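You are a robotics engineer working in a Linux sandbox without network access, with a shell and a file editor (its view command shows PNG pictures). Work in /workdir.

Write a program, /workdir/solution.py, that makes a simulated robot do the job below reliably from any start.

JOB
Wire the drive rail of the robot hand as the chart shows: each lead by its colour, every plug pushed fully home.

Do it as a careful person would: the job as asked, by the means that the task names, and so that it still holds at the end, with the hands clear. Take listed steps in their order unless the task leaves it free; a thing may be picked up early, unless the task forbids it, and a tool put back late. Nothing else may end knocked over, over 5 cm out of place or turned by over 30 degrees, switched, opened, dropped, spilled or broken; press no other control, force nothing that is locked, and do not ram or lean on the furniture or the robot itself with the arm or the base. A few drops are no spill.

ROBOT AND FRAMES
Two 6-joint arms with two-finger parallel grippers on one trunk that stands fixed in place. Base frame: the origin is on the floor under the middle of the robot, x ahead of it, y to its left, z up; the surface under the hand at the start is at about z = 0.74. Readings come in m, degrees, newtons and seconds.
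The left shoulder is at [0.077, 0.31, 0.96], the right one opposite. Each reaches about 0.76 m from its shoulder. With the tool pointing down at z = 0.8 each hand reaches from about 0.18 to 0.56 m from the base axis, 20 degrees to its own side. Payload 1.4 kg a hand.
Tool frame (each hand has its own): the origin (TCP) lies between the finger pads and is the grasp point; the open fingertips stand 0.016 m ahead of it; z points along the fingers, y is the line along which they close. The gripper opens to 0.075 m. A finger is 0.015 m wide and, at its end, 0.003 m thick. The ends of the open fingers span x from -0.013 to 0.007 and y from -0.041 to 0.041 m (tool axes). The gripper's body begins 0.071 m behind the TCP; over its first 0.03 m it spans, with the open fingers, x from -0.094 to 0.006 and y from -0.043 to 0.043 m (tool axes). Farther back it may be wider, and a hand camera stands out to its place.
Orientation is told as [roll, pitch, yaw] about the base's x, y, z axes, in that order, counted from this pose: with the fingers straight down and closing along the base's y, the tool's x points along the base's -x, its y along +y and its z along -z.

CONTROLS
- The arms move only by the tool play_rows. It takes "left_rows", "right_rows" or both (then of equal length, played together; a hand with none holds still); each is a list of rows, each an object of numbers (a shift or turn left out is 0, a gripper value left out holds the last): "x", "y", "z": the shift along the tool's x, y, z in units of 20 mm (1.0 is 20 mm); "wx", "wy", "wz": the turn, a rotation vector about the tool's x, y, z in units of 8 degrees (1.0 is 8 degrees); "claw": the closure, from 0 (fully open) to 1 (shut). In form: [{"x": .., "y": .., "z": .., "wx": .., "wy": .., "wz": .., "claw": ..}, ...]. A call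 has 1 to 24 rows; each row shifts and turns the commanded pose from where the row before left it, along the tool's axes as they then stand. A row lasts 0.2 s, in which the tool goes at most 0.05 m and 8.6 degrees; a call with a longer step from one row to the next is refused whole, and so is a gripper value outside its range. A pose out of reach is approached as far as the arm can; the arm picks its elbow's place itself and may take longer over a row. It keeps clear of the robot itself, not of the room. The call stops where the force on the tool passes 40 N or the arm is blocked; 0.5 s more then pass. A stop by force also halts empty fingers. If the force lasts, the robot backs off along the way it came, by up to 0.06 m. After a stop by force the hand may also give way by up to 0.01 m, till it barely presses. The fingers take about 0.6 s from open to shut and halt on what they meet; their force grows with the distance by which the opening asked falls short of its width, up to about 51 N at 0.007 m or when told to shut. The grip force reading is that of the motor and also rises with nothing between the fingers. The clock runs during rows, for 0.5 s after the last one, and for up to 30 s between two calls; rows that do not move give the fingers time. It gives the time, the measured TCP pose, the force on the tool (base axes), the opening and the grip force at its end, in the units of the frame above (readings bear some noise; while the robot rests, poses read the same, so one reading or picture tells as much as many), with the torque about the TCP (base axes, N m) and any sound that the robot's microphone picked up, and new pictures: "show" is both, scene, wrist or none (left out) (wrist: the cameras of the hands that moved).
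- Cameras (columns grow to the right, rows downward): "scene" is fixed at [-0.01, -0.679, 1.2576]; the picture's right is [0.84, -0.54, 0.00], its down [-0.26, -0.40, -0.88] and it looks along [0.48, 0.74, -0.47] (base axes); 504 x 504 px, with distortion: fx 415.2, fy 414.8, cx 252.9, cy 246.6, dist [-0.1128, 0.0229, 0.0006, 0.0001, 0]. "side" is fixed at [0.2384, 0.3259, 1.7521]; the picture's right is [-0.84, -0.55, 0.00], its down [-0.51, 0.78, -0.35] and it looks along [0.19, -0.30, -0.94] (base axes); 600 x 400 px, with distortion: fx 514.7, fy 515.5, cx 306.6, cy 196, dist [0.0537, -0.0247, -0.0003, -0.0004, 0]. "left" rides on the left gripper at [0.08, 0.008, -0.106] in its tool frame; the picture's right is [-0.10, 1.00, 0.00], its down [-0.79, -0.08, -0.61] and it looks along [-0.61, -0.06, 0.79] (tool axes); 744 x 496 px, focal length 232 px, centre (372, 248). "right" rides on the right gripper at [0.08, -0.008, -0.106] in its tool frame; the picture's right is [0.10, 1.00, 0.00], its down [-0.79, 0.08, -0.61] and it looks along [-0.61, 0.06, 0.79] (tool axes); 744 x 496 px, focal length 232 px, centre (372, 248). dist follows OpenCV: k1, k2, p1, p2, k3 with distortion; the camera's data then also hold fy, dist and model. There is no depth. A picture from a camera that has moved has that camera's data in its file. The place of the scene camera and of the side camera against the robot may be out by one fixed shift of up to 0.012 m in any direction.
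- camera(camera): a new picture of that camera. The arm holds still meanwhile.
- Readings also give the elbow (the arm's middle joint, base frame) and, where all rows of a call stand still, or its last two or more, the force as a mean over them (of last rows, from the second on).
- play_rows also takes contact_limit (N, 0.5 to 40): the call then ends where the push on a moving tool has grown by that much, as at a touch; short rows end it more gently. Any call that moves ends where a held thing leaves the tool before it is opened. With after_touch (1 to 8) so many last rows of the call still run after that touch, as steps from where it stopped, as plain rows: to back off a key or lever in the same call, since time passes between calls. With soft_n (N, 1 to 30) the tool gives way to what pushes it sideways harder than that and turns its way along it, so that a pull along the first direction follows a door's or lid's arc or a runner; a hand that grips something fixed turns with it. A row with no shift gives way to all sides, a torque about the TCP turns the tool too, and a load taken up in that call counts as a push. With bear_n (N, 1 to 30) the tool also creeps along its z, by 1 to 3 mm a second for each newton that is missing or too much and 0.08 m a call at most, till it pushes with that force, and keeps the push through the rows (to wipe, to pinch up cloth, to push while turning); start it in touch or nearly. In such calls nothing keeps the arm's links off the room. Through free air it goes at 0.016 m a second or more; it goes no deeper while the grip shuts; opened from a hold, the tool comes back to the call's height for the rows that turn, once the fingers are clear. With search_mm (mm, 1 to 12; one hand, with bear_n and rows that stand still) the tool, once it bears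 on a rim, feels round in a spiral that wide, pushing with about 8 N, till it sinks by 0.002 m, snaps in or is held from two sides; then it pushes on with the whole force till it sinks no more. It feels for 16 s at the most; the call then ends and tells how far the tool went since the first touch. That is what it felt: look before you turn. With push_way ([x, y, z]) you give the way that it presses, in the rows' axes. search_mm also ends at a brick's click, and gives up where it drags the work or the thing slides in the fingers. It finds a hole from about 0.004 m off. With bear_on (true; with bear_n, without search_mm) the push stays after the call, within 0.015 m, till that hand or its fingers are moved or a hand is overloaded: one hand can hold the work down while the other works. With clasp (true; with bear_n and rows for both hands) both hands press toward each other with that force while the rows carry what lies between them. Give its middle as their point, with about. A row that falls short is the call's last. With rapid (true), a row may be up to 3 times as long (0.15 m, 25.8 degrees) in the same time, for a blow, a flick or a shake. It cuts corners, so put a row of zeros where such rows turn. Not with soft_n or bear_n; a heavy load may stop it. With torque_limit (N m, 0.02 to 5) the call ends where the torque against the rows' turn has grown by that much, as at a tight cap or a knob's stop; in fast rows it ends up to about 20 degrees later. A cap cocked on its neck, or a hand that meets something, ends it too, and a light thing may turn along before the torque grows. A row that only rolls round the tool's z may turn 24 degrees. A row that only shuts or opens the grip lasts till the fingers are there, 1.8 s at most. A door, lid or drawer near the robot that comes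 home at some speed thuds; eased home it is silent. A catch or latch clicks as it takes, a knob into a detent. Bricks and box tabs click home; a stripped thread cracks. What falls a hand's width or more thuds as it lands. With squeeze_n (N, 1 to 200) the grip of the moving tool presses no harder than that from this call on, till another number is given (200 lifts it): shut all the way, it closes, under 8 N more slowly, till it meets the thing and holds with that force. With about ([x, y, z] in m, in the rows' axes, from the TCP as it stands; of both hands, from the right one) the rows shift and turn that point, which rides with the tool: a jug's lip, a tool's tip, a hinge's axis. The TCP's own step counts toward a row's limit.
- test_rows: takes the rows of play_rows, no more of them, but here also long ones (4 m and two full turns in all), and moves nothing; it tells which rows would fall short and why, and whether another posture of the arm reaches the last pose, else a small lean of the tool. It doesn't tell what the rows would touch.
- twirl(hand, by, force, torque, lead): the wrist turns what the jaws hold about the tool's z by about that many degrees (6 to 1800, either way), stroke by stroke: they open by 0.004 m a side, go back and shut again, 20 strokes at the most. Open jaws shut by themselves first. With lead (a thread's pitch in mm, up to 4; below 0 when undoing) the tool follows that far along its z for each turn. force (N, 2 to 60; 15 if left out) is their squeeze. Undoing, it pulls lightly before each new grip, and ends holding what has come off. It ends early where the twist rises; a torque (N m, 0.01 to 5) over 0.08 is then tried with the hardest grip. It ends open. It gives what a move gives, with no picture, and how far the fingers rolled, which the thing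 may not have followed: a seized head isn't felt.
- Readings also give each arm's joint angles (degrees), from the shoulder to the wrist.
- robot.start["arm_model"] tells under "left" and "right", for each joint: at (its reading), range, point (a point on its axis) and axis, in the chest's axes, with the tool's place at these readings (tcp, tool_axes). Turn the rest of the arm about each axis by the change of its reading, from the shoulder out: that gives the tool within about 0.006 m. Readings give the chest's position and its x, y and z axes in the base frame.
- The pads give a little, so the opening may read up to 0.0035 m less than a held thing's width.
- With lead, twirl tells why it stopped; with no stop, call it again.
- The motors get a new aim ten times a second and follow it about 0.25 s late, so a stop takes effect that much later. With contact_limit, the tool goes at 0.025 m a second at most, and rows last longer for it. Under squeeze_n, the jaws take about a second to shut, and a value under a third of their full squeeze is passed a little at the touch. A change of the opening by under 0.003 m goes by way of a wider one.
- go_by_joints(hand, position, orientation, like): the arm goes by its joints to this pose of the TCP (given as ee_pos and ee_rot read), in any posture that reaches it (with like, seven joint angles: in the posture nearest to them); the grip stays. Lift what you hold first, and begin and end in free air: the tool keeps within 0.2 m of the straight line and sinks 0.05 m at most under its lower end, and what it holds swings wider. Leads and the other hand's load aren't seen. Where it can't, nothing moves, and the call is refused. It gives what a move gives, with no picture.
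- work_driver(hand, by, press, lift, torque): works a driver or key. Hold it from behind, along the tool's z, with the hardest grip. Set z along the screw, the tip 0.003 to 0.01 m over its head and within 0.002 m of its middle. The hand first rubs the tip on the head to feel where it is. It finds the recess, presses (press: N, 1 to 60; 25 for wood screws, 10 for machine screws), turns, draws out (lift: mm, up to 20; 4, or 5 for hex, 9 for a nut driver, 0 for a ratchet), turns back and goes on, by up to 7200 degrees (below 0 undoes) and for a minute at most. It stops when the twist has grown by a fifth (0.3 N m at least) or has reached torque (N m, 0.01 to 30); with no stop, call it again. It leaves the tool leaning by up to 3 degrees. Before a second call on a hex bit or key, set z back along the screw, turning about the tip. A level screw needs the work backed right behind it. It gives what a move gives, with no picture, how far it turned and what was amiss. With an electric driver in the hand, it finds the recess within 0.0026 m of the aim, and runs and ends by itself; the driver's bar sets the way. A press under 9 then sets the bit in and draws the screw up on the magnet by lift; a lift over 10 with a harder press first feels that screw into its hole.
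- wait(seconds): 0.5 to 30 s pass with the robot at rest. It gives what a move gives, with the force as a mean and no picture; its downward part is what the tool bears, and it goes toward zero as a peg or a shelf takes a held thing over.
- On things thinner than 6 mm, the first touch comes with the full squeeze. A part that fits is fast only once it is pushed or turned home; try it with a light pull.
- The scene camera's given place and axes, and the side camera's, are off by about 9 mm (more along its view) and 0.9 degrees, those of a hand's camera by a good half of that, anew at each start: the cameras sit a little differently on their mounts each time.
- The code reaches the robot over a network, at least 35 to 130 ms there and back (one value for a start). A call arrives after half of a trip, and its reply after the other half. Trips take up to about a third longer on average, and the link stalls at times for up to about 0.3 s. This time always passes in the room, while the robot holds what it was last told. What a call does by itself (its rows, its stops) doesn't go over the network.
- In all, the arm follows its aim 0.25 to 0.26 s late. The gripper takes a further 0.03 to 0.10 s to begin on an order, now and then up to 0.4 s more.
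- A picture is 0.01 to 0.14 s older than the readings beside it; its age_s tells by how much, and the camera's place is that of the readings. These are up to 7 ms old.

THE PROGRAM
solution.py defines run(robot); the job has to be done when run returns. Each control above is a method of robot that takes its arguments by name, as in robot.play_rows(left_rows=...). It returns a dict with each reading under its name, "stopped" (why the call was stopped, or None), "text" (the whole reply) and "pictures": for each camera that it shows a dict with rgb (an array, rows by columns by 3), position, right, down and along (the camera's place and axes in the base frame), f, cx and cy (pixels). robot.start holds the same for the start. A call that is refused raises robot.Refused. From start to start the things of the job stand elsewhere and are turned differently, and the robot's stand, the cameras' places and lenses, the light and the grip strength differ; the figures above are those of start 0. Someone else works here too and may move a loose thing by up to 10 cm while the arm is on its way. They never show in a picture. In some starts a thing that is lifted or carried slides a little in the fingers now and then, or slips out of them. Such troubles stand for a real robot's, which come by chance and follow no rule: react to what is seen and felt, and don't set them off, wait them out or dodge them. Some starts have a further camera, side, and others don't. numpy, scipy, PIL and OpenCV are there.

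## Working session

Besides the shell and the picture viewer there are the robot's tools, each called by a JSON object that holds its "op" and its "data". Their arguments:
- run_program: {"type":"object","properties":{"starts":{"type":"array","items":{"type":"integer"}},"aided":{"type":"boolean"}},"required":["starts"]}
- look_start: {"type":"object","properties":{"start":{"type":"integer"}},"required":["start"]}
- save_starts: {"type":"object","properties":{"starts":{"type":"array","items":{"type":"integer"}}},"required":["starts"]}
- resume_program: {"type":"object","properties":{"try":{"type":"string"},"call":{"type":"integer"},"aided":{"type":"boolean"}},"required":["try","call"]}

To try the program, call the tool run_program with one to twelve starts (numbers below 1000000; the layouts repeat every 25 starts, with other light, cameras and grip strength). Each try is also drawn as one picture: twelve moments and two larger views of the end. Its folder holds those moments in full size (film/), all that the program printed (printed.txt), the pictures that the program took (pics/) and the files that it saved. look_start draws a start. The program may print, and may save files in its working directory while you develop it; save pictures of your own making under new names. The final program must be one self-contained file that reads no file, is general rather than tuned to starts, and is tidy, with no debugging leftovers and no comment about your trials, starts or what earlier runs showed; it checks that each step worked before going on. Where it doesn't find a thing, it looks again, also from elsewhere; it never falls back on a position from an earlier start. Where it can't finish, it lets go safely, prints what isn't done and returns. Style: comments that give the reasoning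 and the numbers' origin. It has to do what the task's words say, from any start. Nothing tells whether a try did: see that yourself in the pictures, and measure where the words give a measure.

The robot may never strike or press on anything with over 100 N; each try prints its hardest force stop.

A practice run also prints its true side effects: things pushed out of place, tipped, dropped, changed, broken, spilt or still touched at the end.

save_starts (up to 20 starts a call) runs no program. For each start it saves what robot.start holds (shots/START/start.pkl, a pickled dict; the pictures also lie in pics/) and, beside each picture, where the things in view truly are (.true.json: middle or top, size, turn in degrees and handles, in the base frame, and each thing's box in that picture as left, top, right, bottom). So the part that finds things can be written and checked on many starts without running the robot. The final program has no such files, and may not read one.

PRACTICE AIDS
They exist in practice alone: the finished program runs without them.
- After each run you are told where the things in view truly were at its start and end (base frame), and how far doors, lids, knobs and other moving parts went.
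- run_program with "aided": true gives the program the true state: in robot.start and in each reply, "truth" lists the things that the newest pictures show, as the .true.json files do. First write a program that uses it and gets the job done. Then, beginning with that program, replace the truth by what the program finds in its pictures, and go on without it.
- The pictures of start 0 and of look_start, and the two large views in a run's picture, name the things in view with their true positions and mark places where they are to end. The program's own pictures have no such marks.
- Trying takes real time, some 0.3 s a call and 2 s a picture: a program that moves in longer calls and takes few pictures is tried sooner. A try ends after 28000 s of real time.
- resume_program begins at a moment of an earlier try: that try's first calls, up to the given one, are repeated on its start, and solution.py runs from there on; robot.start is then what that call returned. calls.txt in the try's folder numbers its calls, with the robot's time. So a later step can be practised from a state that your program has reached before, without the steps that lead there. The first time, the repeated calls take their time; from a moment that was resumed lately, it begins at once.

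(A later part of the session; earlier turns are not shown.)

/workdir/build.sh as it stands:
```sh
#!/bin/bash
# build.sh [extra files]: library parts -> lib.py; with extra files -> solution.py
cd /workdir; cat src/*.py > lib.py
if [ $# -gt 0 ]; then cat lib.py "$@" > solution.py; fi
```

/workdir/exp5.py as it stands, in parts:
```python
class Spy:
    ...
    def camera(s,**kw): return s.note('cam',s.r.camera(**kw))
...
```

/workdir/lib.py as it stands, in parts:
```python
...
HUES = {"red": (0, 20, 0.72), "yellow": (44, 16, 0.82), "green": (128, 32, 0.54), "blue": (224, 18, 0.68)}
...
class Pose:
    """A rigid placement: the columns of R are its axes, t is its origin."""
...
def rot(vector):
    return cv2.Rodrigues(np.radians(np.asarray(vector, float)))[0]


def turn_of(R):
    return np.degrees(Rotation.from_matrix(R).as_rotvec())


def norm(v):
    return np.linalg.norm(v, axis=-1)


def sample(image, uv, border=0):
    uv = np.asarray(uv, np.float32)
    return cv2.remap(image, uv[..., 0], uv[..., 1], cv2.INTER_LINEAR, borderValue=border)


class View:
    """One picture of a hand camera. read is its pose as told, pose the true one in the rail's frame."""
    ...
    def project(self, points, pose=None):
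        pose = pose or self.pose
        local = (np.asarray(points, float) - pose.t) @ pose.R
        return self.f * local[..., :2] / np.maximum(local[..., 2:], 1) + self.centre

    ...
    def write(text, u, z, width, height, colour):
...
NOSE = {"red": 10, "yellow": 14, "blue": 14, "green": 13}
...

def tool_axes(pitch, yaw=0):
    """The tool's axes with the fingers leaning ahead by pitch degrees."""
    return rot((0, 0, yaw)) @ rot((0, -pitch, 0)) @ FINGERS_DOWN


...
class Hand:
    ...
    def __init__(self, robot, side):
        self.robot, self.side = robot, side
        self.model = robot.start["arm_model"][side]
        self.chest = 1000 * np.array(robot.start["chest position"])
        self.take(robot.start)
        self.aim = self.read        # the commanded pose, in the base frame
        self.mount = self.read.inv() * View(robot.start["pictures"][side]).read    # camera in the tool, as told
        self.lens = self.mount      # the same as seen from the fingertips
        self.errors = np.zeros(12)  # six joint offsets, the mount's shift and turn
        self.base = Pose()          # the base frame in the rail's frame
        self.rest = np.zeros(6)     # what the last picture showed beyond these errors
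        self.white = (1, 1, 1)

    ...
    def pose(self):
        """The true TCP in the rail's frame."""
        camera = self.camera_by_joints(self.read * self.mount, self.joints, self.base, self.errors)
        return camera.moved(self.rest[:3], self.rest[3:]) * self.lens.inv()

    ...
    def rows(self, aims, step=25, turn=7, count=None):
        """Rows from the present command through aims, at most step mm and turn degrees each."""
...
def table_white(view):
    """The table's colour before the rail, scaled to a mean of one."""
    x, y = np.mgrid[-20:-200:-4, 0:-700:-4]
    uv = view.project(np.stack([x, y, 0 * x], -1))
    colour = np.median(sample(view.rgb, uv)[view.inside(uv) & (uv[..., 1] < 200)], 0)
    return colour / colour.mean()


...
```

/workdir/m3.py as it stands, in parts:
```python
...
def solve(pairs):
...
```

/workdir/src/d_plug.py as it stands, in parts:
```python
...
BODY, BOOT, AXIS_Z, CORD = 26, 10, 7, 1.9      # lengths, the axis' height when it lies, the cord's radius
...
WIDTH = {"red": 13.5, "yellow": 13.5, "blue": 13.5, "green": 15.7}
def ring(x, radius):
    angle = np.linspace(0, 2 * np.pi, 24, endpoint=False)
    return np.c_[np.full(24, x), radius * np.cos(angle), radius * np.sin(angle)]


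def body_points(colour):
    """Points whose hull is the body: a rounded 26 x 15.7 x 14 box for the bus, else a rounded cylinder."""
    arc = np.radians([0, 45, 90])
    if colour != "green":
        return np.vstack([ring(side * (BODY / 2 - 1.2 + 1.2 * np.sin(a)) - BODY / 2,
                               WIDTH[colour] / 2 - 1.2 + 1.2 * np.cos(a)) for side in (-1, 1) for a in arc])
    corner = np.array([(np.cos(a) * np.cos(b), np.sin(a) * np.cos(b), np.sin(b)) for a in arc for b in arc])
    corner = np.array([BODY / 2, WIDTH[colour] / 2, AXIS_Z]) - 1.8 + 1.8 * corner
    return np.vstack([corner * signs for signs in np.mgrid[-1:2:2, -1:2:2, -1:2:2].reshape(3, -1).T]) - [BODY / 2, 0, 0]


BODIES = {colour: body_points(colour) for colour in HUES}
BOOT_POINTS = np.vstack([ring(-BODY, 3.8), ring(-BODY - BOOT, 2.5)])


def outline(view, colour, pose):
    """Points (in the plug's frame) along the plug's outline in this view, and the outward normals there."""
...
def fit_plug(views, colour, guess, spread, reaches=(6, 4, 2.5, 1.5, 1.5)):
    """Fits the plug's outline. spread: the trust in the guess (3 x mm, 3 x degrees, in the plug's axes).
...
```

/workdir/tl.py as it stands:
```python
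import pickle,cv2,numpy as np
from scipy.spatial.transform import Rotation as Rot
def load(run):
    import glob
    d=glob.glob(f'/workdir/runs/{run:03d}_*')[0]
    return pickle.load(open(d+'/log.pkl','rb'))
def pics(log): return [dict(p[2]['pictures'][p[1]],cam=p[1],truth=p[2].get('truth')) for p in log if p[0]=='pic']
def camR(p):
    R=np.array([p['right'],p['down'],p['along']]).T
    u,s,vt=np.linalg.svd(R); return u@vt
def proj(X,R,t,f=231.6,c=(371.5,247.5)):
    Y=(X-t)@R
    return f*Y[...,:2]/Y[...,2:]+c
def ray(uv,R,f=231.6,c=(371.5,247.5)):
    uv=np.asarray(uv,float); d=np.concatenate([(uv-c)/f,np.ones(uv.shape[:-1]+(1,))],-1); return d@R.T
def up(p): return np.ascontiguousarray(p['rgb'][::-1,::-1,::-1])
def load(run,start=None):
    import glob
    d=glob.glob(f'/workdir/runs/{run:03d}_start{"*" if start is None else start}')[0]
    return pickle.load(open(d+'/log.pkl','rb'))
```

View /workdir/v/a.png

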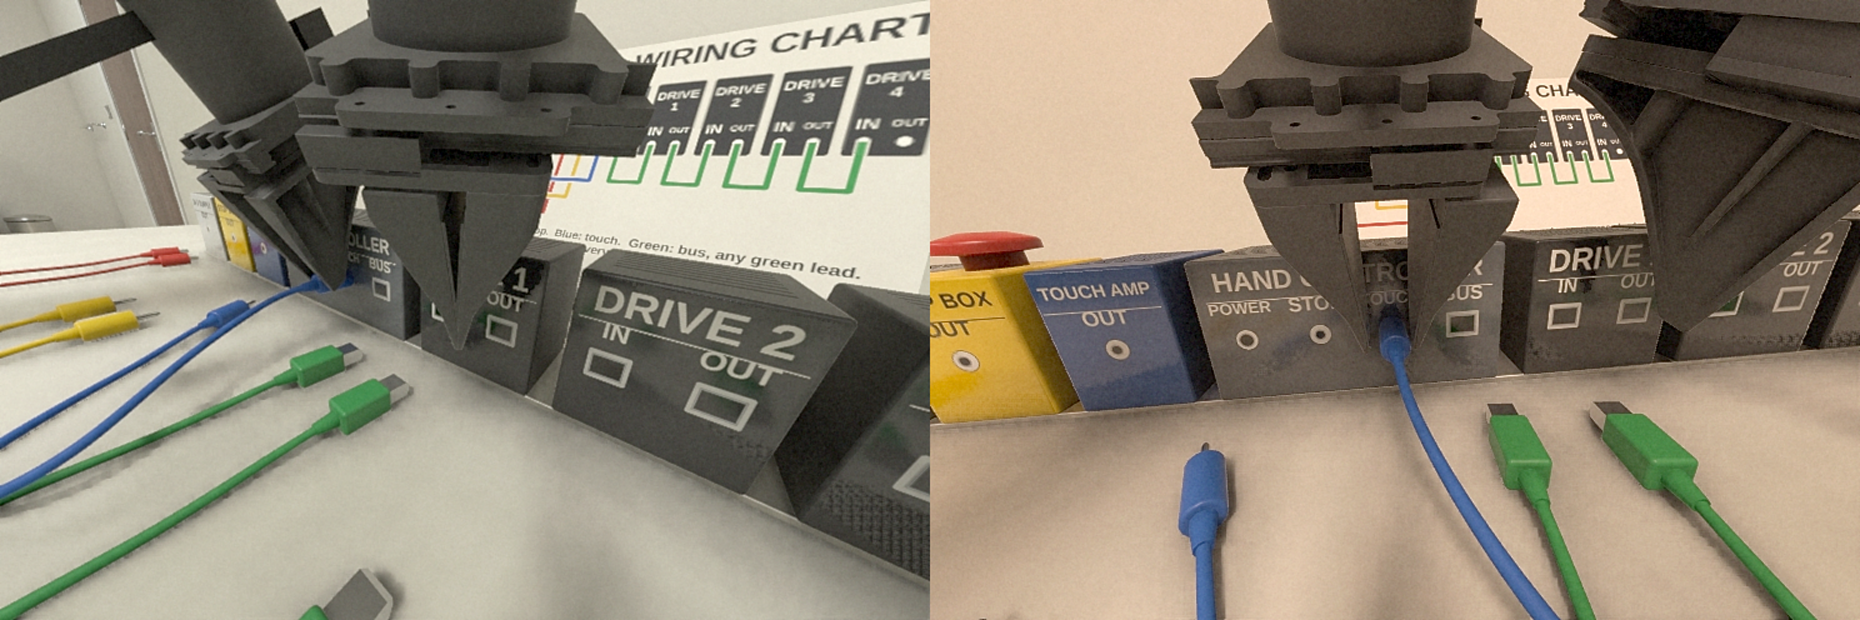

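```bash
cd /workdir && cat > m18.py <<'EOF'
from lib import *
import pickle
np.set_printoptions(suppress=True,linewidth=220,precision=0)
s=pickle.load(open('shots/4/start.pkl','rb')); m=s['arm_model']['left']
idx=[0,1,3,4,5,6]
P=1000*np.array(m['point'])[idx]+[0,0,960]; A=np.array(m['axis'])[idx]; A/=norm(A)[:,None]; at=np.array(m['at'])[idx]; lim=np.array(m['range'])[idx]
T0=Pose(Rotation.from_matrix(np.array(m['tool_axes']).T).as_matrix(),1000*np.array(m['tcp'])+[0,0,960])
def fk(q):
    link=Pose(); J=[]
    for a,p,ax in zip(q-at,P,A):
        J.append((link(p),link.R@ax)); t=rot(ax*a); link=link*Pose(t,p-t@p)
    T=link*T0
    return T,np.array([np.r_[np.cross(a,T.t-p)*np.pi/180,a*4] for p,a in J]).T
def ik(C):
    q=np.array([0,30,70,30,90,0.]); q[0]=q[5]=-np.degrees(np.arctan2(C.t[1]-300,C.t[0]-60))
    for _ in range(40):
        T,J=fk(q); e=np.r_[C.t-T.t,4*turn_of(C.R@T.R.T)]
        if norm(e)<.2: return q,min((q-lim[:,0]).min(),(lim[:,1]-q).min())
        q=q+np.clip(np.linalg.solve(J.T@J+.05*np.eye(6),J.T@e),-12,12)
    return q,-99
for y in (300,0,-100):
  for z in (840,880,920):
    print('y',y,'z',z,[ (x,next((p for p in range(-20,50,3) if ik(Pose(tool_axes(p),(x,y,z)))[1]>3),None)) for x in (300,350,400,450,500)])
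for x in (300,420,530):
  for y in (480,300,100,0,-100,-200):
    print(x,y,ik(Pose(tool_axes(35),(x,y,780)))[0],'yaw ok',[w for w in range(-180,181,15) if ik(Pose(tool_axes(35,w),(x,y,760)))[1]>3][::1].__repr__().replace(' ',''))
for x in (300,420,520):
  for y in (300,0):
   for p in (0,10):
    ok=[w for w in range(-180,181,15) if ik(Pose(tool_axes(p,w),(x,y,760)))[1]>3]; print(x,y,'pitch',p,ok[:1],ok[-1:],len(ok))
EOF
python3 m18.py
```

```text
y 300 z 840 [(300, -20), (350, -20), (400, -20), (450, -14), (500, -5)]
y 300 z 880 [(300, -20), (350, -20), (400, -17), (450, -11), (500, -2)]
y 300 z 920 [(300, -20), (350, -20), (400, -11), (450, -5), (500, 4)]
y 0 z 840 [(300, -20), (350, -17), (400, -8), (450, 4), (500, 16)]
y 0 z 880 [(300, -20), (350, -11), (400, -2), (450, 7), (500, 19)]
y 0 z 920 [(300, -14), (350, -5), (400, 4), (450, 13), (500, 22)]
y -100 z 840 [(300, -8), (350, 1), (400, 13), (450, 25), (500, 34)]
y -100 z 880 [(300, -2), (350, 7), (400, 16), (450, 28), (500, 37)]
y -100 z 920 [(300, 4), (350, 13), (400, 22), (450, 34), (500, 43)]
300 480 [-45.  13. 146.  -6.  66. -39.] yaw ok [-60,-45,-30,-15,0,15,30,45,60,75,90,105,120,135]
300 300 [ -0.  -0. 166. -20.  90.  -0.] yaw ok [-90,-75,-60,-45,-30,-15,0,15,30,45,60,75,90]
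300 100 [ 48.  16. 143.  -4. 115.  42.] yaw ok [-135,-120,-105,-90,-75,-60,-45,-30,-15,0,15,30,45,60]
300 0 [ 59.  29. 120.  11. 119.  54.] yaw ok [-150,-135,-120,-105,-90,-75,-60,-45,-30,-15,0,15,30,45]
300 -100 [ 66.  45.  92.  28. 122.  61.] yaw ok [-150,-135,-120,-105,-90,-75,-60,-45,-30,-15,0,15,30,45]
300 -200 [ 70.  69.  45.  53. 123.  66.] yaw ok [-135,-120,-105,-90,-75,-60,-45,-30,-15,0]
420 480 [-31.  28. 124.  -3.  73. -26.] yaw ok [-75,-60,-45,-30,-15,0,15,30,45,60,75,90,105,120]
420 300 [ -0.  20. 138. -13.  90.  -0.] yaw ok [-90,-75,-60,-45,-30,-15,0,15,30,45,60,75,90]
420 100 [ 34.  30. 121.  -1. 109.  29.] yaw ok [-120,-105,-90,-75,-60,-45,-30,-15,0,15,30,45,60]
420 0 [ 45.  40. 101.  12. 114.  39.] yaw ok [-135,-120,-105,-90,-75,-60,-45,-30,-15,0,15,30,45,60]
420 -100 [ 53.  56.  71.  31. 117.  47.] yaw ok [-120,-105,-90,-75,-60,-45,-30,-15,0,15,30]
420 -200 [ 59.  76.  21.  50. 119.  53.] yaw ok [-90,-75,-60,-45,-30]
530 480 [-24.  44.  95.   8.  77. -20.] yaw ok [-75,-60,-45,-30,-15,0,15,30,45,60,75,90,105,120]
530 300 [ -0.  37. 108.  -1.  90.  -0.] yaw ok [-90,-75,-60,-45,-30,-15,0,15,30,45,60,75,90]
530 100 [ 26.  45.  92.  10. 105.  22.] yaw ok [-120,-105,-90,-75,-60,-45,-30,-15,0,15,30,45,60]
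530 0 [ 36.  57.  70.  23. 110.  31.] yaw ok [-105,-90,-75,-60,-45,-30,-15,0,15,30]
530 -100 [ 44.  85.  14.  54. 114.  38.] yaw ok [-75,-60,-45,-30,-15]
530 -200 [ 50.  78.  22.  74. 116.  42.] yaw ok []
300 300 pitch 0 [-120] [120] 17
300 300 pitch 10 [-105] [105] 15
300 0 pitch 0 [-165] [60] 16
300 0 pitch 10 [-165] [60] 16
420 300 pitch 0 [-120] [120] 17
420 300 pitch 10 [-105] [105] 15
420 0 pitch 0 [-150] [75] 16
420 0 pitch 10 [-150] [75] 16
520 300 pitch 0 [-105] [105] 15
520 300 pitch 10 [-105] [105] 15
520 0 pitch 0 [] [] 0
520 0 pitch 10 [] [] 0
```

```bash
cd /workdir && python3 - <<'EOF'
s=open('src/d_plug.py').read()
s=s.replace('''        return np.vstack([ring(side * (BODY / 2 - 1.2 + 1.2 * np.sin(a)) - BODY / 2,
                               WIDTH[colour] / 2 - 1.2 + 1.2 * np.cos(a)) for side in (-1, 1) for a in arc])''','''        return np.vstack([ring(x, WIDTH[colour] / 2) for x in (0, -BODY)])''')
s+='''

def lying(x, y, yaw):
    """The pose of a plug that lies flat with its body's middle at x, y."""
    return Pose(rot((0, 0, yaw)), (x, y, AXIS_Z)) * Pose(t=(BODY / 2, 0, 0))


def middle_of(plug):
    return plug((-BODY / 2, 0, 0))


def yaw_of(plug):
    return np.degrees(np.arctan2(plug.R[1, 0], plug.R[0, 0]))


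def onto_plane(view, points, z):
    """Where these points show on the level plane at height z, seen from the camera."""
    eye = view.pose.t
    return (eye + (points - eye) * (z - eye[2]) / (points[..., 2:] - eye[2]))[..., :2]


def table_map(view, image, z, border=0):
    """The picture laid on the level plane at height z: row x and column y, in mm from MAP_CORNER."""
    x, y = np.mgrid[:MAP_SIZE[0], :MAP_SIZE[1]] + MAP_CORNER[:, None, None]
    points = np.stack([x, y, np.full_like(x, z)], -1)
    sharp = abs((points - view.pose.t) @ view.pose.R[:, 2] - 210) < 190     # the cords are 2 px wide at 400 mm
    return np.where(sharp, sample(image, view.project(points), border), border).astype(np.float32)


def paint_hull(canvas, cells, value=1.0):
    hull = cv2.convexHull(np.round(16 * cells[:, ::-1]).astype(np.int32))
    cv2.fillConvexPoly(canvas, hull, value, shift=4)


def find_plugs(view, colour, near=None, within=60):
    """All plugs of this colour that lie on the table in this view, as (pose, share of its outline seen)."""
    tint = np.minimum(1.4 * table_map(view, view.tint(colour), AXIS_Z), 1)
    tint[-MAP_CORNER[0]:] = 0       # from there on it shows the modules' paint
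    thick = cv2.filter2D(tint, -1, cv2.getStructuringElement(cv2.MORPH_ELLIPSE, (11, 11)) / 89)
    if near is not None:
        cells = np.moveaxis(np.mgrid[:MAP_SIZE[0], :MAP_SIZE[1]], 0, -1) + MAP_CORNER
        thick[norm(cells - near[:2]) > within] = 0
    half, slack, found = 40, 14, []
    padded = np.pad(tint, half + slack)
    for _ in range(16):
        cell = np.array(np.unravel_index(cv2.GaussianBlur(thick, (0, 0), 3).argmax(), thick.shape))
        if thick[tuple(cell)] < 0.75:
            break
        window = padded[cell[0]:cell[0] + 2 * (half + slack) + 1, cell[1]:cell[1] + 2 * (half + slack) + 1]
        tries = []
        for yaw in range(0, 360, 10):
            plug = lying(*(cell + MAP_CORNER), yaw)
            body, tail = np.zeros((2, 2 * half + 1, 2 * half + 1), np.float32)
            for canvas, points in ((body, BODIES[colour]), (tail, BOOT_POINTS), (tail, STUB_POINTS)):
                paint_hull(canvas, onto_plane(view, plug(points), AXIS_Z) - cell - MAP_CORNER + half)
            whole = np.maximum(body, tail)
            around = cv2.dilate(whole, np.ones((9, 9))) - whole
            tail = whole - body
            score = cv2.matchTemplate(window, body / body.sum() + 0.4 * tail / tail.sum() - 0.8 * around / around.sum(),
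                                      cv2.TM_CCORR)
            tries.append((score.max(), *(cell + MAP_CORNER + np.unravel_index(score.argmax(), score.shape) - slack), yaw))
        score, *place = max(tries)
        plug, share = fit_plug([view], colour, lying(*place), (4, 4, 1.5, 6 if colour == "green" else 1, 3, 8), (4, 2.5, 1.5))
        cv2.circle(thick, tuple(map(int, cell[::-1])), 6, 0, -1)
        if score > 0.85 and share > 0.45 and all(norm(middle_of(plug) - middle_of(p)) > 10 for p, _ in found):
            found.append((plug, share))
            paint_hull(thick, onto_plane(view, plug(BODIES[colour]), AXIS_Z) - MAP_CORNER, 0)
    return found
'''
s=s.replace('''BOOT_POINTS = np.vstack([ring(-BODY, 3.8), ring(-BODY - BOOT, 2.5)])
''','''BOOT_POINTS = np.vstack([ring(-BODY, 3.8), ring(-BODY - BOOT, 2.5)])
STUB_POINTS = np.vstack([ring(-BODY - BOOT, CORD), ring(-BODY - BOOT - 8, CORD)])   # the cord leaves it straight
MAP_CORNER, MAP_SIZE = np.array([-380, -930]), (420, 1160)      # the table before the rail and beside it
''')
open('src/d_plug.py','w').write(s)
EOF
./build.sh; python3 - <<'EOF'
import pickle,sys
sys.path.insert(0,'/workdir')
import os; os.chdir('/workdir')
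print(open('m11.py').read()[:1500])
EOF
```

```text
from lib import *
import tl,pickle
OUT=pickle.load(open('poses5.pkl','rb')); rows=[]
for s in range(12):
    P=tl.pics(tl.load(5,s)); r=[]
    for k in (6,7):
        v=View(P[k]); r.append(sample(v.rgb,v.project(face_points(1),OUT[s][k])))
    rows.append(np.hstack(r))
cv2.imwrite('v/a.png',np.clip(np.vstack(rows)[...,::-1]*1.4,0,255).astype(np.uint8))
```

```bash
cd /workdir && cat >> dbg.py <<'EOF'
def show_map(view,found,z=7,box=None):
    im=np.stack([table_map(view,np.ascontiguousarray(view.rgb[...,k]),z) for k in (2,1,0)],-1)
    im=cv2.resize(np.clip((im/255)**.75*280,0,255).astype(np.uint8),None,fx=2,fy=2,interpolation=cv2.INTER_CUBIC)
    for c,p,sh in found:
        q=(onto_plane(view,p(np.array([[-36,0,0],[NOSE[c],0,0.]])),z)-MAP_CORNER)*2+.5
        cv2.arrowedLine(im,tuple(map(int,q[0,::-1])),tuple(map(int,q[1,::-1])),(255,0,255),1,cv2.LINE_AA)
    return im[::-1,::-1]
EOF
cat > m19.py <<'EOF'
from lib import *
import tl,pickle,time
exec(open('dbg.py').read())
OUT=pickle.load(open('poses5.pkl','rb')); rows=[]
for s in range(12):
    P=tl.pics(tl.load(5,s)); 
    for k in range(8):
        v=View(P[k]); v.pose=OUT[s][k]
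        if s==0: print(k,P[k]['cam'],v.pose.t,np.degrees(np.arcsin(v.pose.R[2,2])))
    ims=[];txt=''
    for k in (2,3):
        v=View(P[k]); v.pose=OUT[s][k]; w=table_white(v); v=View(P[k],w); v.pose=OUT[s][k]
        t=time.time(); found=[(c,p,sh) for c in HUES for p,sh in find_plugs(v,c)]
        txt+=' | '+' '.join(f'{c[0]}{sh:.2f}' for c,p,sh in found)+f' {time.time()-t:.1f}s'
        ims.append(show_map(v,found))
    print(s,txt)
    rows.append(np.hstack([ims[0][:,:1160],ims[1][:,1160:]])[40:600,200:2200])
cv2.imwrite('v/a.png',cv2.resize(np.vstack(rows[:4]),None,fx=.75,fy=.75,interpolation=cv2.INTER_AREA))
EOF
python3 m19.py
```

```text
0 left [-346.6  -65.2  275.6] -36.24304942292311
1 right [-340.4 -473.   274.5] -37.11676831571722
2 left [-347.8   95.2  252.2] -36.5285587218841
3 right [-339.2 -313.9  253.3] -36.903522489661675
4 left [-345.9 -225.5  253.7] -36.09838731717032
5 right [-341.  -634.6  253.5] -36.45382336378199
6 left [-257.8  -65.1  161.2] -15.75933661071162
7 right [-254.4 -474.9  163.5] -17.093573458267105
0  | r0.98 r0.98 y1.00 y1.00 g0.77 g0.99 g0.99 g0.97 b1.00 b1.00 1.0s | r0.94 r0.92 y1.00 g0.98 g1.00 g1.00 g1.00 g0.92 g1.00 g1.00 b1.00 1.2s
1  | r0.98 r0.98 y0.96 y0.97 g0.93 g0.99 g1.00 g0.77 g0.45 b1.00 b1.00 1.4s | r0.91 r0.93 y0.87 y0.94 g0.94 g0.99 g1.00 g0.98 g1.00 g0.95 g1.00 g1.00 b1.00 b1.00 1.3s
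2  | r1.00 r0.98 y0.95 y1.00 g1.00 g1.00 b1.00 b1.00 0.9s | r1.00 r1.00 y0.95 y0.95 g0.91 g0.93 g0.90 g0.90 g0.90 g1.00 g1.00 g0.99 b1.00 b1.00 1.1s
3  | r0.91 r0.90 y1.00 y1.00 y0.50 g0.81 g0.83 b0.87 b0.94 b0.48 1.6s | r0.99 r1.00 y1.00 y1.00 g0.72 g0.98 g0.74 g0.89 g1.00 g1.00 g1.00 g1.00 b1.00 b1.00 1.2s
4  | r1.00 r1.00 y0.91 y0.96 g0.99 g1.00 g1.00 b0.98 b0.97 1.5s | r0.97 r1.00 y0.96 y1.00 g1.00 g0.99 g1.00 g1.00 g1.00 g0.94 g1.00 g1.00 b0.96 b0.98 1.4s
5  | r0.97 r1.00 y0.97 y0.97 g0.61 g0.85 g0.87 g0.82 g0.86 b0.89 b0.89 1.8s | r0.79 r0.82 y1.00 y0.98 g0.58 g0.99 g0.97 g1.00 g1.00 g1.00 g1.00 g1.00 b1.00 b1.00 1.1s
6  | r0.98 r1.00 y0.83 y0.75 g0.89 g0.70 g0.97 g0.55 g0.91 g1.00 b1.00 b1.00 1.0s | r0.90 r0.82 y0.96 y1.00 g0.92 g0.92 g0.98 g0.95 g0.91 g1.00 g1.00 g1.00 b1.00 b1.00 1.6s
7  | r0.98 r1.00 y1.00 y1.00 g0.94 g1.00 g1.00 g0.98 b1.00 b1.00 1.5s | r0.99 r1.00 y1.00 y1.00 g1.00 g1.00 g1.00 g1.00 g1.00 g1.00 g1.00 g0.96 b1.00 b0.98 1.6s
8  | r0.98 r1.00 y0.93 y0.93 g0.86 g0.87 g0.68 g0.79 g0.75 g0.69 b0.89 b0.90 1.0s | r0.94 y1.00 y0.98 g1.00 g1.00 g1.00 g0.98 g0.98 g1.00 g1.00 b0.85 b0.97 1.1s
9  | r0.92 r0.96 y1.00 y1.00 g0.60 b1.00 b1.00 0.9s | r1.00 r1.00 y1.00 y1.00 g1.00 g1.00 g1.00 g0.99 g1.00 g0.99 g1.00 b0.98 b1.00 1.2s
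10  | r1.00 r0.98 y1.00 y1.00 g0.81 g0.80 g1.00 g0.96 b1.00 b1.00 0.9s | r0.93 r0.95 y0.92 g0.99 g1.00 g0.92 g0.98 g0.98 g1.00 g0.96 g1.00 b1.00 1.1s
11  | r1.00 r1.00 y1.00 g0.77 g0.69 g0.79 g0.67 g0.72 g0.69 g0.84 g0.85 b0.93 b0.49 1.1s | r0.99 r0.95 y1.00 y1.00 g1.00 g1.00 g0.49 g1.00 g1.00 g1.00 g1.00 b1.00 b1.00 1.6s
```

View /workdir/v/a.png

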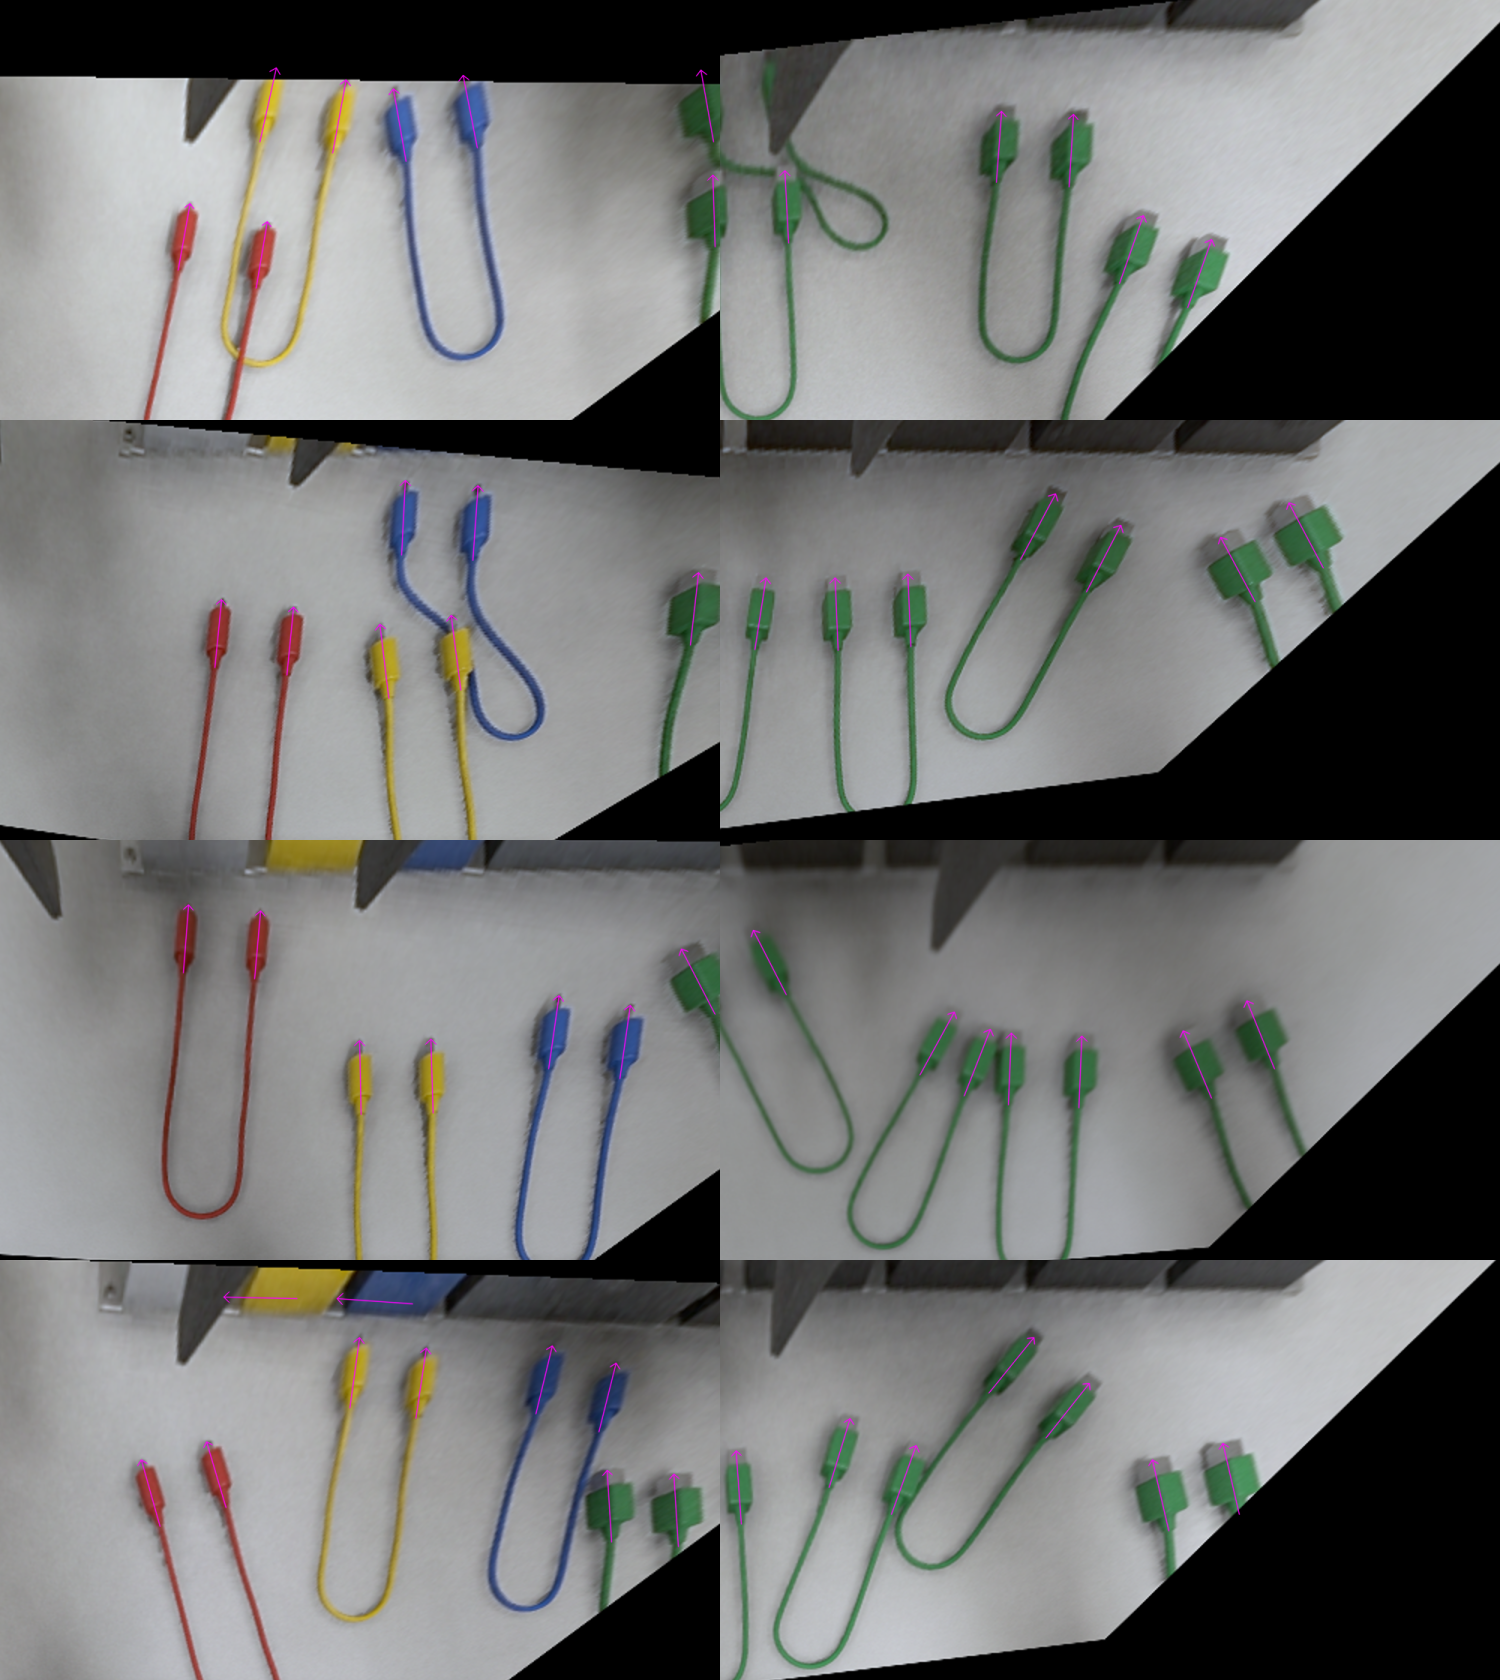

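```bash
cd /workdir && sed -i 's/tint\[-MAP_CORNER\[0\]:\] = 0 /tint[-MAP_CORNER[0] - 4:] = 0 /' src/d_plug.py && cat > src/e_cord.py <<'EOF'

# ---------------------------------------------------------------- cords

CORD_LENGTH = 300       # of a bus lead, from boot to boot


def cord_end(view, plug):
    """The map cell where the plug's cord begins, and the heading (radians) in which it leaves."""
    start, ahead = onto_plane(view, plug([(-BODY - BOOT, 0, 0), (-BODY - BOOT - 5, 0, 0)]), CORD)
    return start - MAP_CORNER, np.arctan2(*(ahead - start)[::-1])


def cord_costs(view, colour, plugs):
    """What a step of a cord costs at each map cell: nothing on the colour, little where it may be hidden."""
    tint = cv2.GaussianBlur(table_map(view, view.tint(colour), CORD), (0, 0), 1)
    cost = 4 * np.clip(1 - tint / 0.55, 0, 1) ** 2 + 0.3 * (1 - tint)
    cover = np.maximum(view.fingers, np.max([view.tint(c) for c in HUES if c != colour], 0))
    cover = cv2.dilate(table_map(view, cover, CORD, 1), np.ones((3, 3))) > 0.4
    cost[cover] = np.minimum(cost[cover], 1)
    for plug in plugs:      # a body has the colour too, but is no proof of a cord
        paint_hull(cost, onto_plane(view, plug(BODIES[colour]), CORD) - MAP_CORNER, 1.2)
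    return cost


def follow_cord(view, cost, plug, others, paths=None):
    """How dear the best smooth way of a cord's length is from this plug to each of the others.

    A beam search in steps of 3 mm. Bending costs too, so a cord is followed straight through a crossing.
    """
    start, heading = cord_end(view, plug)
    # A raised plug shows farther from the camera than it stands, which lengthens its cord in the map.
    length = CORD_LENGTH + 0.8 * (plug((-BODY - BOOT, 0, 0))[:2] - MAP_CORNER - start) @ [np.cos(heading), np.sin(heading)]
    ends = [cord_end(view, other) for other in others]
    best = np.full(len(others), np.inf)
    bends = np.radians([-24, -15, -8, -3, 0, 3, 8, 15, 24])
    offsets = np.mgrid[-2:3, -2:3].reshape(2, -1).T
    place, heading, total = start + offsets, np.full(25, heading), 0.1 * norm(offsets) ** 2
    hist = []
    for run in range(3, int(1.5 * length), 3):
        heading = (heading[:, None] + bends).ravel()
        place = np.repeat(place, len(bends), 0) + 3 * np.c_[np.cos(heading), np.sin(heading)]
        total = (total[:, None] + 8 * bends ** 2).ravel() + sample(cost, place[None, :, ::-1], 1)[0] - 0.2
        # Of ways that agree in place and heading only the cheapest goes on.
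        order = np.argsort(total)
        key = np.round(place[order] / 1.5) @ [1e3, 1e6] + np.round(np.degrees(heading[order]) % 360 / 8)
        keep = order[np.sort(np.unique(key, return_index=True)[1])[:2500]]
        place, heading, total = place[keep], heading[keep], total[keep]
        hist.append((place, keep // len(bends)))
        for k, (end, out) in enumerate(ends):
            arrive = total + (norm(place - end) / 2.5) ** 2 + 8 * (1 + np.cos(heading - out)) + ((run - length) / 15) ** 2
            if arrive.min() < best[k]:
                best[k] = arrive.min()
                if paths is not None:
                    i, path = arrive.argmin(), []
                    for pl, parent in hist[::-1]:
                        path.append(pl[i]); i = parent[i]
                    paths[k] = np.array(path)
    return best
EOF
./build.sh; cat > m20.py <<'EOF'
from lib import *
import lib,tl,pickle,time
exec(open('dbg.py').read())
OUT=pickle.load(open('poses5.pkl','rb')); rows=[]
for s in range(12):
    P=tl.pics(tl.load(5,s)); k=1
    v=View(P[k]); v.pose=OUT[s][k]; w=table_white(v); v=View(P[k],w); v.pose=OUT[s][k]
    v.fingers=np.float32((v.grey<.45*np.median(v.grey[:150]))&(np.mgrid[:496,:744][0]>200))
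    found=sorted([p for p,sh in find_plugs(v,'green')],key=lambda p:-p.t[1])
    im=show_map(v,[('green',p,0) for p in found],CORD)[::-1,::-1].copy()
    cost=cord_costs(v,'green',found); t=time.time(); txt=''
    for i,p in enumerate(found):
        paths={}; c=follow_cord(v,cost,p,found,paths); c[i]=np.inf; j,j2=np.argsort(c)[:2]
        txt+=f' {i}>{j} {c[j]:.0f}/{c[j2]:.0f} L{3*len(paths[j])}'
        if i<j: cv2.polylines(im,[np.round(paths[j][:,::-1]*2).astype(np.int32)],False,(0,255,255),1)
    print(s,txt,f'{time.time()-t:.1f}s')
    rows.append(im[::-1,::-1][40:,1000:2200])
cv2.imwrite('v/a.png',cv2.resize(np.vstack([np.hstack(rows[i:i+3]) for i in range(0,12,3)]),None,fx=.5,fy=.5,interpolation=cv2.INTER_AREA))
EOF
python3 m20.py
```

```text
0  0>1 8/932 L267 1>0 8/3077 L267 2>3 8/141 L267 3>2 8/300 L270 4>5 -2/1012 L267 5>4 -1/264 L267 4.6s
1  0>1 -1/259 L264 1>0 -1/603 L264 2>3 0/580 L264 3>2 0/281 L264 4>5 1/268 L267 5>4 2/148 L267 6>7 -1/1804 L264 7>6 1/1066 L261 6.1s
2  0>1 30/49 L279 1>0 30/130 L279 2>3 27/59 L264 3>2 27/76 L264 4>5 24/409 L264 5>4 24/58 L261 6>7 14/1291 L258 7>6 15/814 L255 7.7s
3  0>1 1/336 L264 1>0 1/637 L264 2>3 5/20 L261 3>2 5/87 L261 4>5 7/21 L267 5>4 7/55 L267 6>7 529/1787 L24 7>6 518/2929 L30 7.5s
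4  0>1 2/493 L267 1>0 2/641 L267 2>3 0/281 L264 3>2 -0/510 L264 4>5 2/139 L264 5>4 3/260 L264 6>7 515/1014 L27 7>6 525/1913 L24 7.4s
5  0>1 17/537 L267 1>0 17/742 L267 2>3 7/437 L264 3>2 7/454 L267 4>5 13/54 L267 5>4 13/21 L267 6>7 2/171 L264 7>6 2/20 L264 7.2s
6  0>1 2/119 L267 1>0 2/428 L267 2>3 3/464 L267 3>2 3/117 L264 4>5 9/109 L264 5>4 9/307 L267 6>5 814/1474 L306 6.1s
7  0>1 27/294 L264 1>0 28/683 L264 2>3 7/612 L264 3>2 8/317 L267 4>7 -0/4 L300 5>7 -6/4 L297 6>7 1/22 L267 7>5 -6/-0 L297 7.4s
8  0>1 13/198 L267 1>0 12/703 L270 2>0 40/45 L306 3>2 44/47 L267 4>5 214/693 L264 5>6 5/1391 L267 6>5 5/968 L267 5.2s
9  0>1 3/610 L264 1>0 4/1383 L261 2>4 7/49 L264 3>5 504/1726 L24 4>2 8/185 L264 5>7 40/219 L210 6>7 5/113 L267 7>6 5/41 L264 5.9s
10  0>1 24/2136 L264 1>0 24/2847 L267 2>4 71/98 L342 3>4 31/417 L264 4>3 32/831 L264 5>6 26/952 L264 6>5 26/509 L264 5.9s
11  0>1 22/1208 L267 1>0 22/1595 L267 2>3 2/4 L264 3>2 2/61 L264 4>2 4/10 L339 5>4 10/60 L270 6>7 11/794 L267 7>6 11/657 L267 7.3s
```

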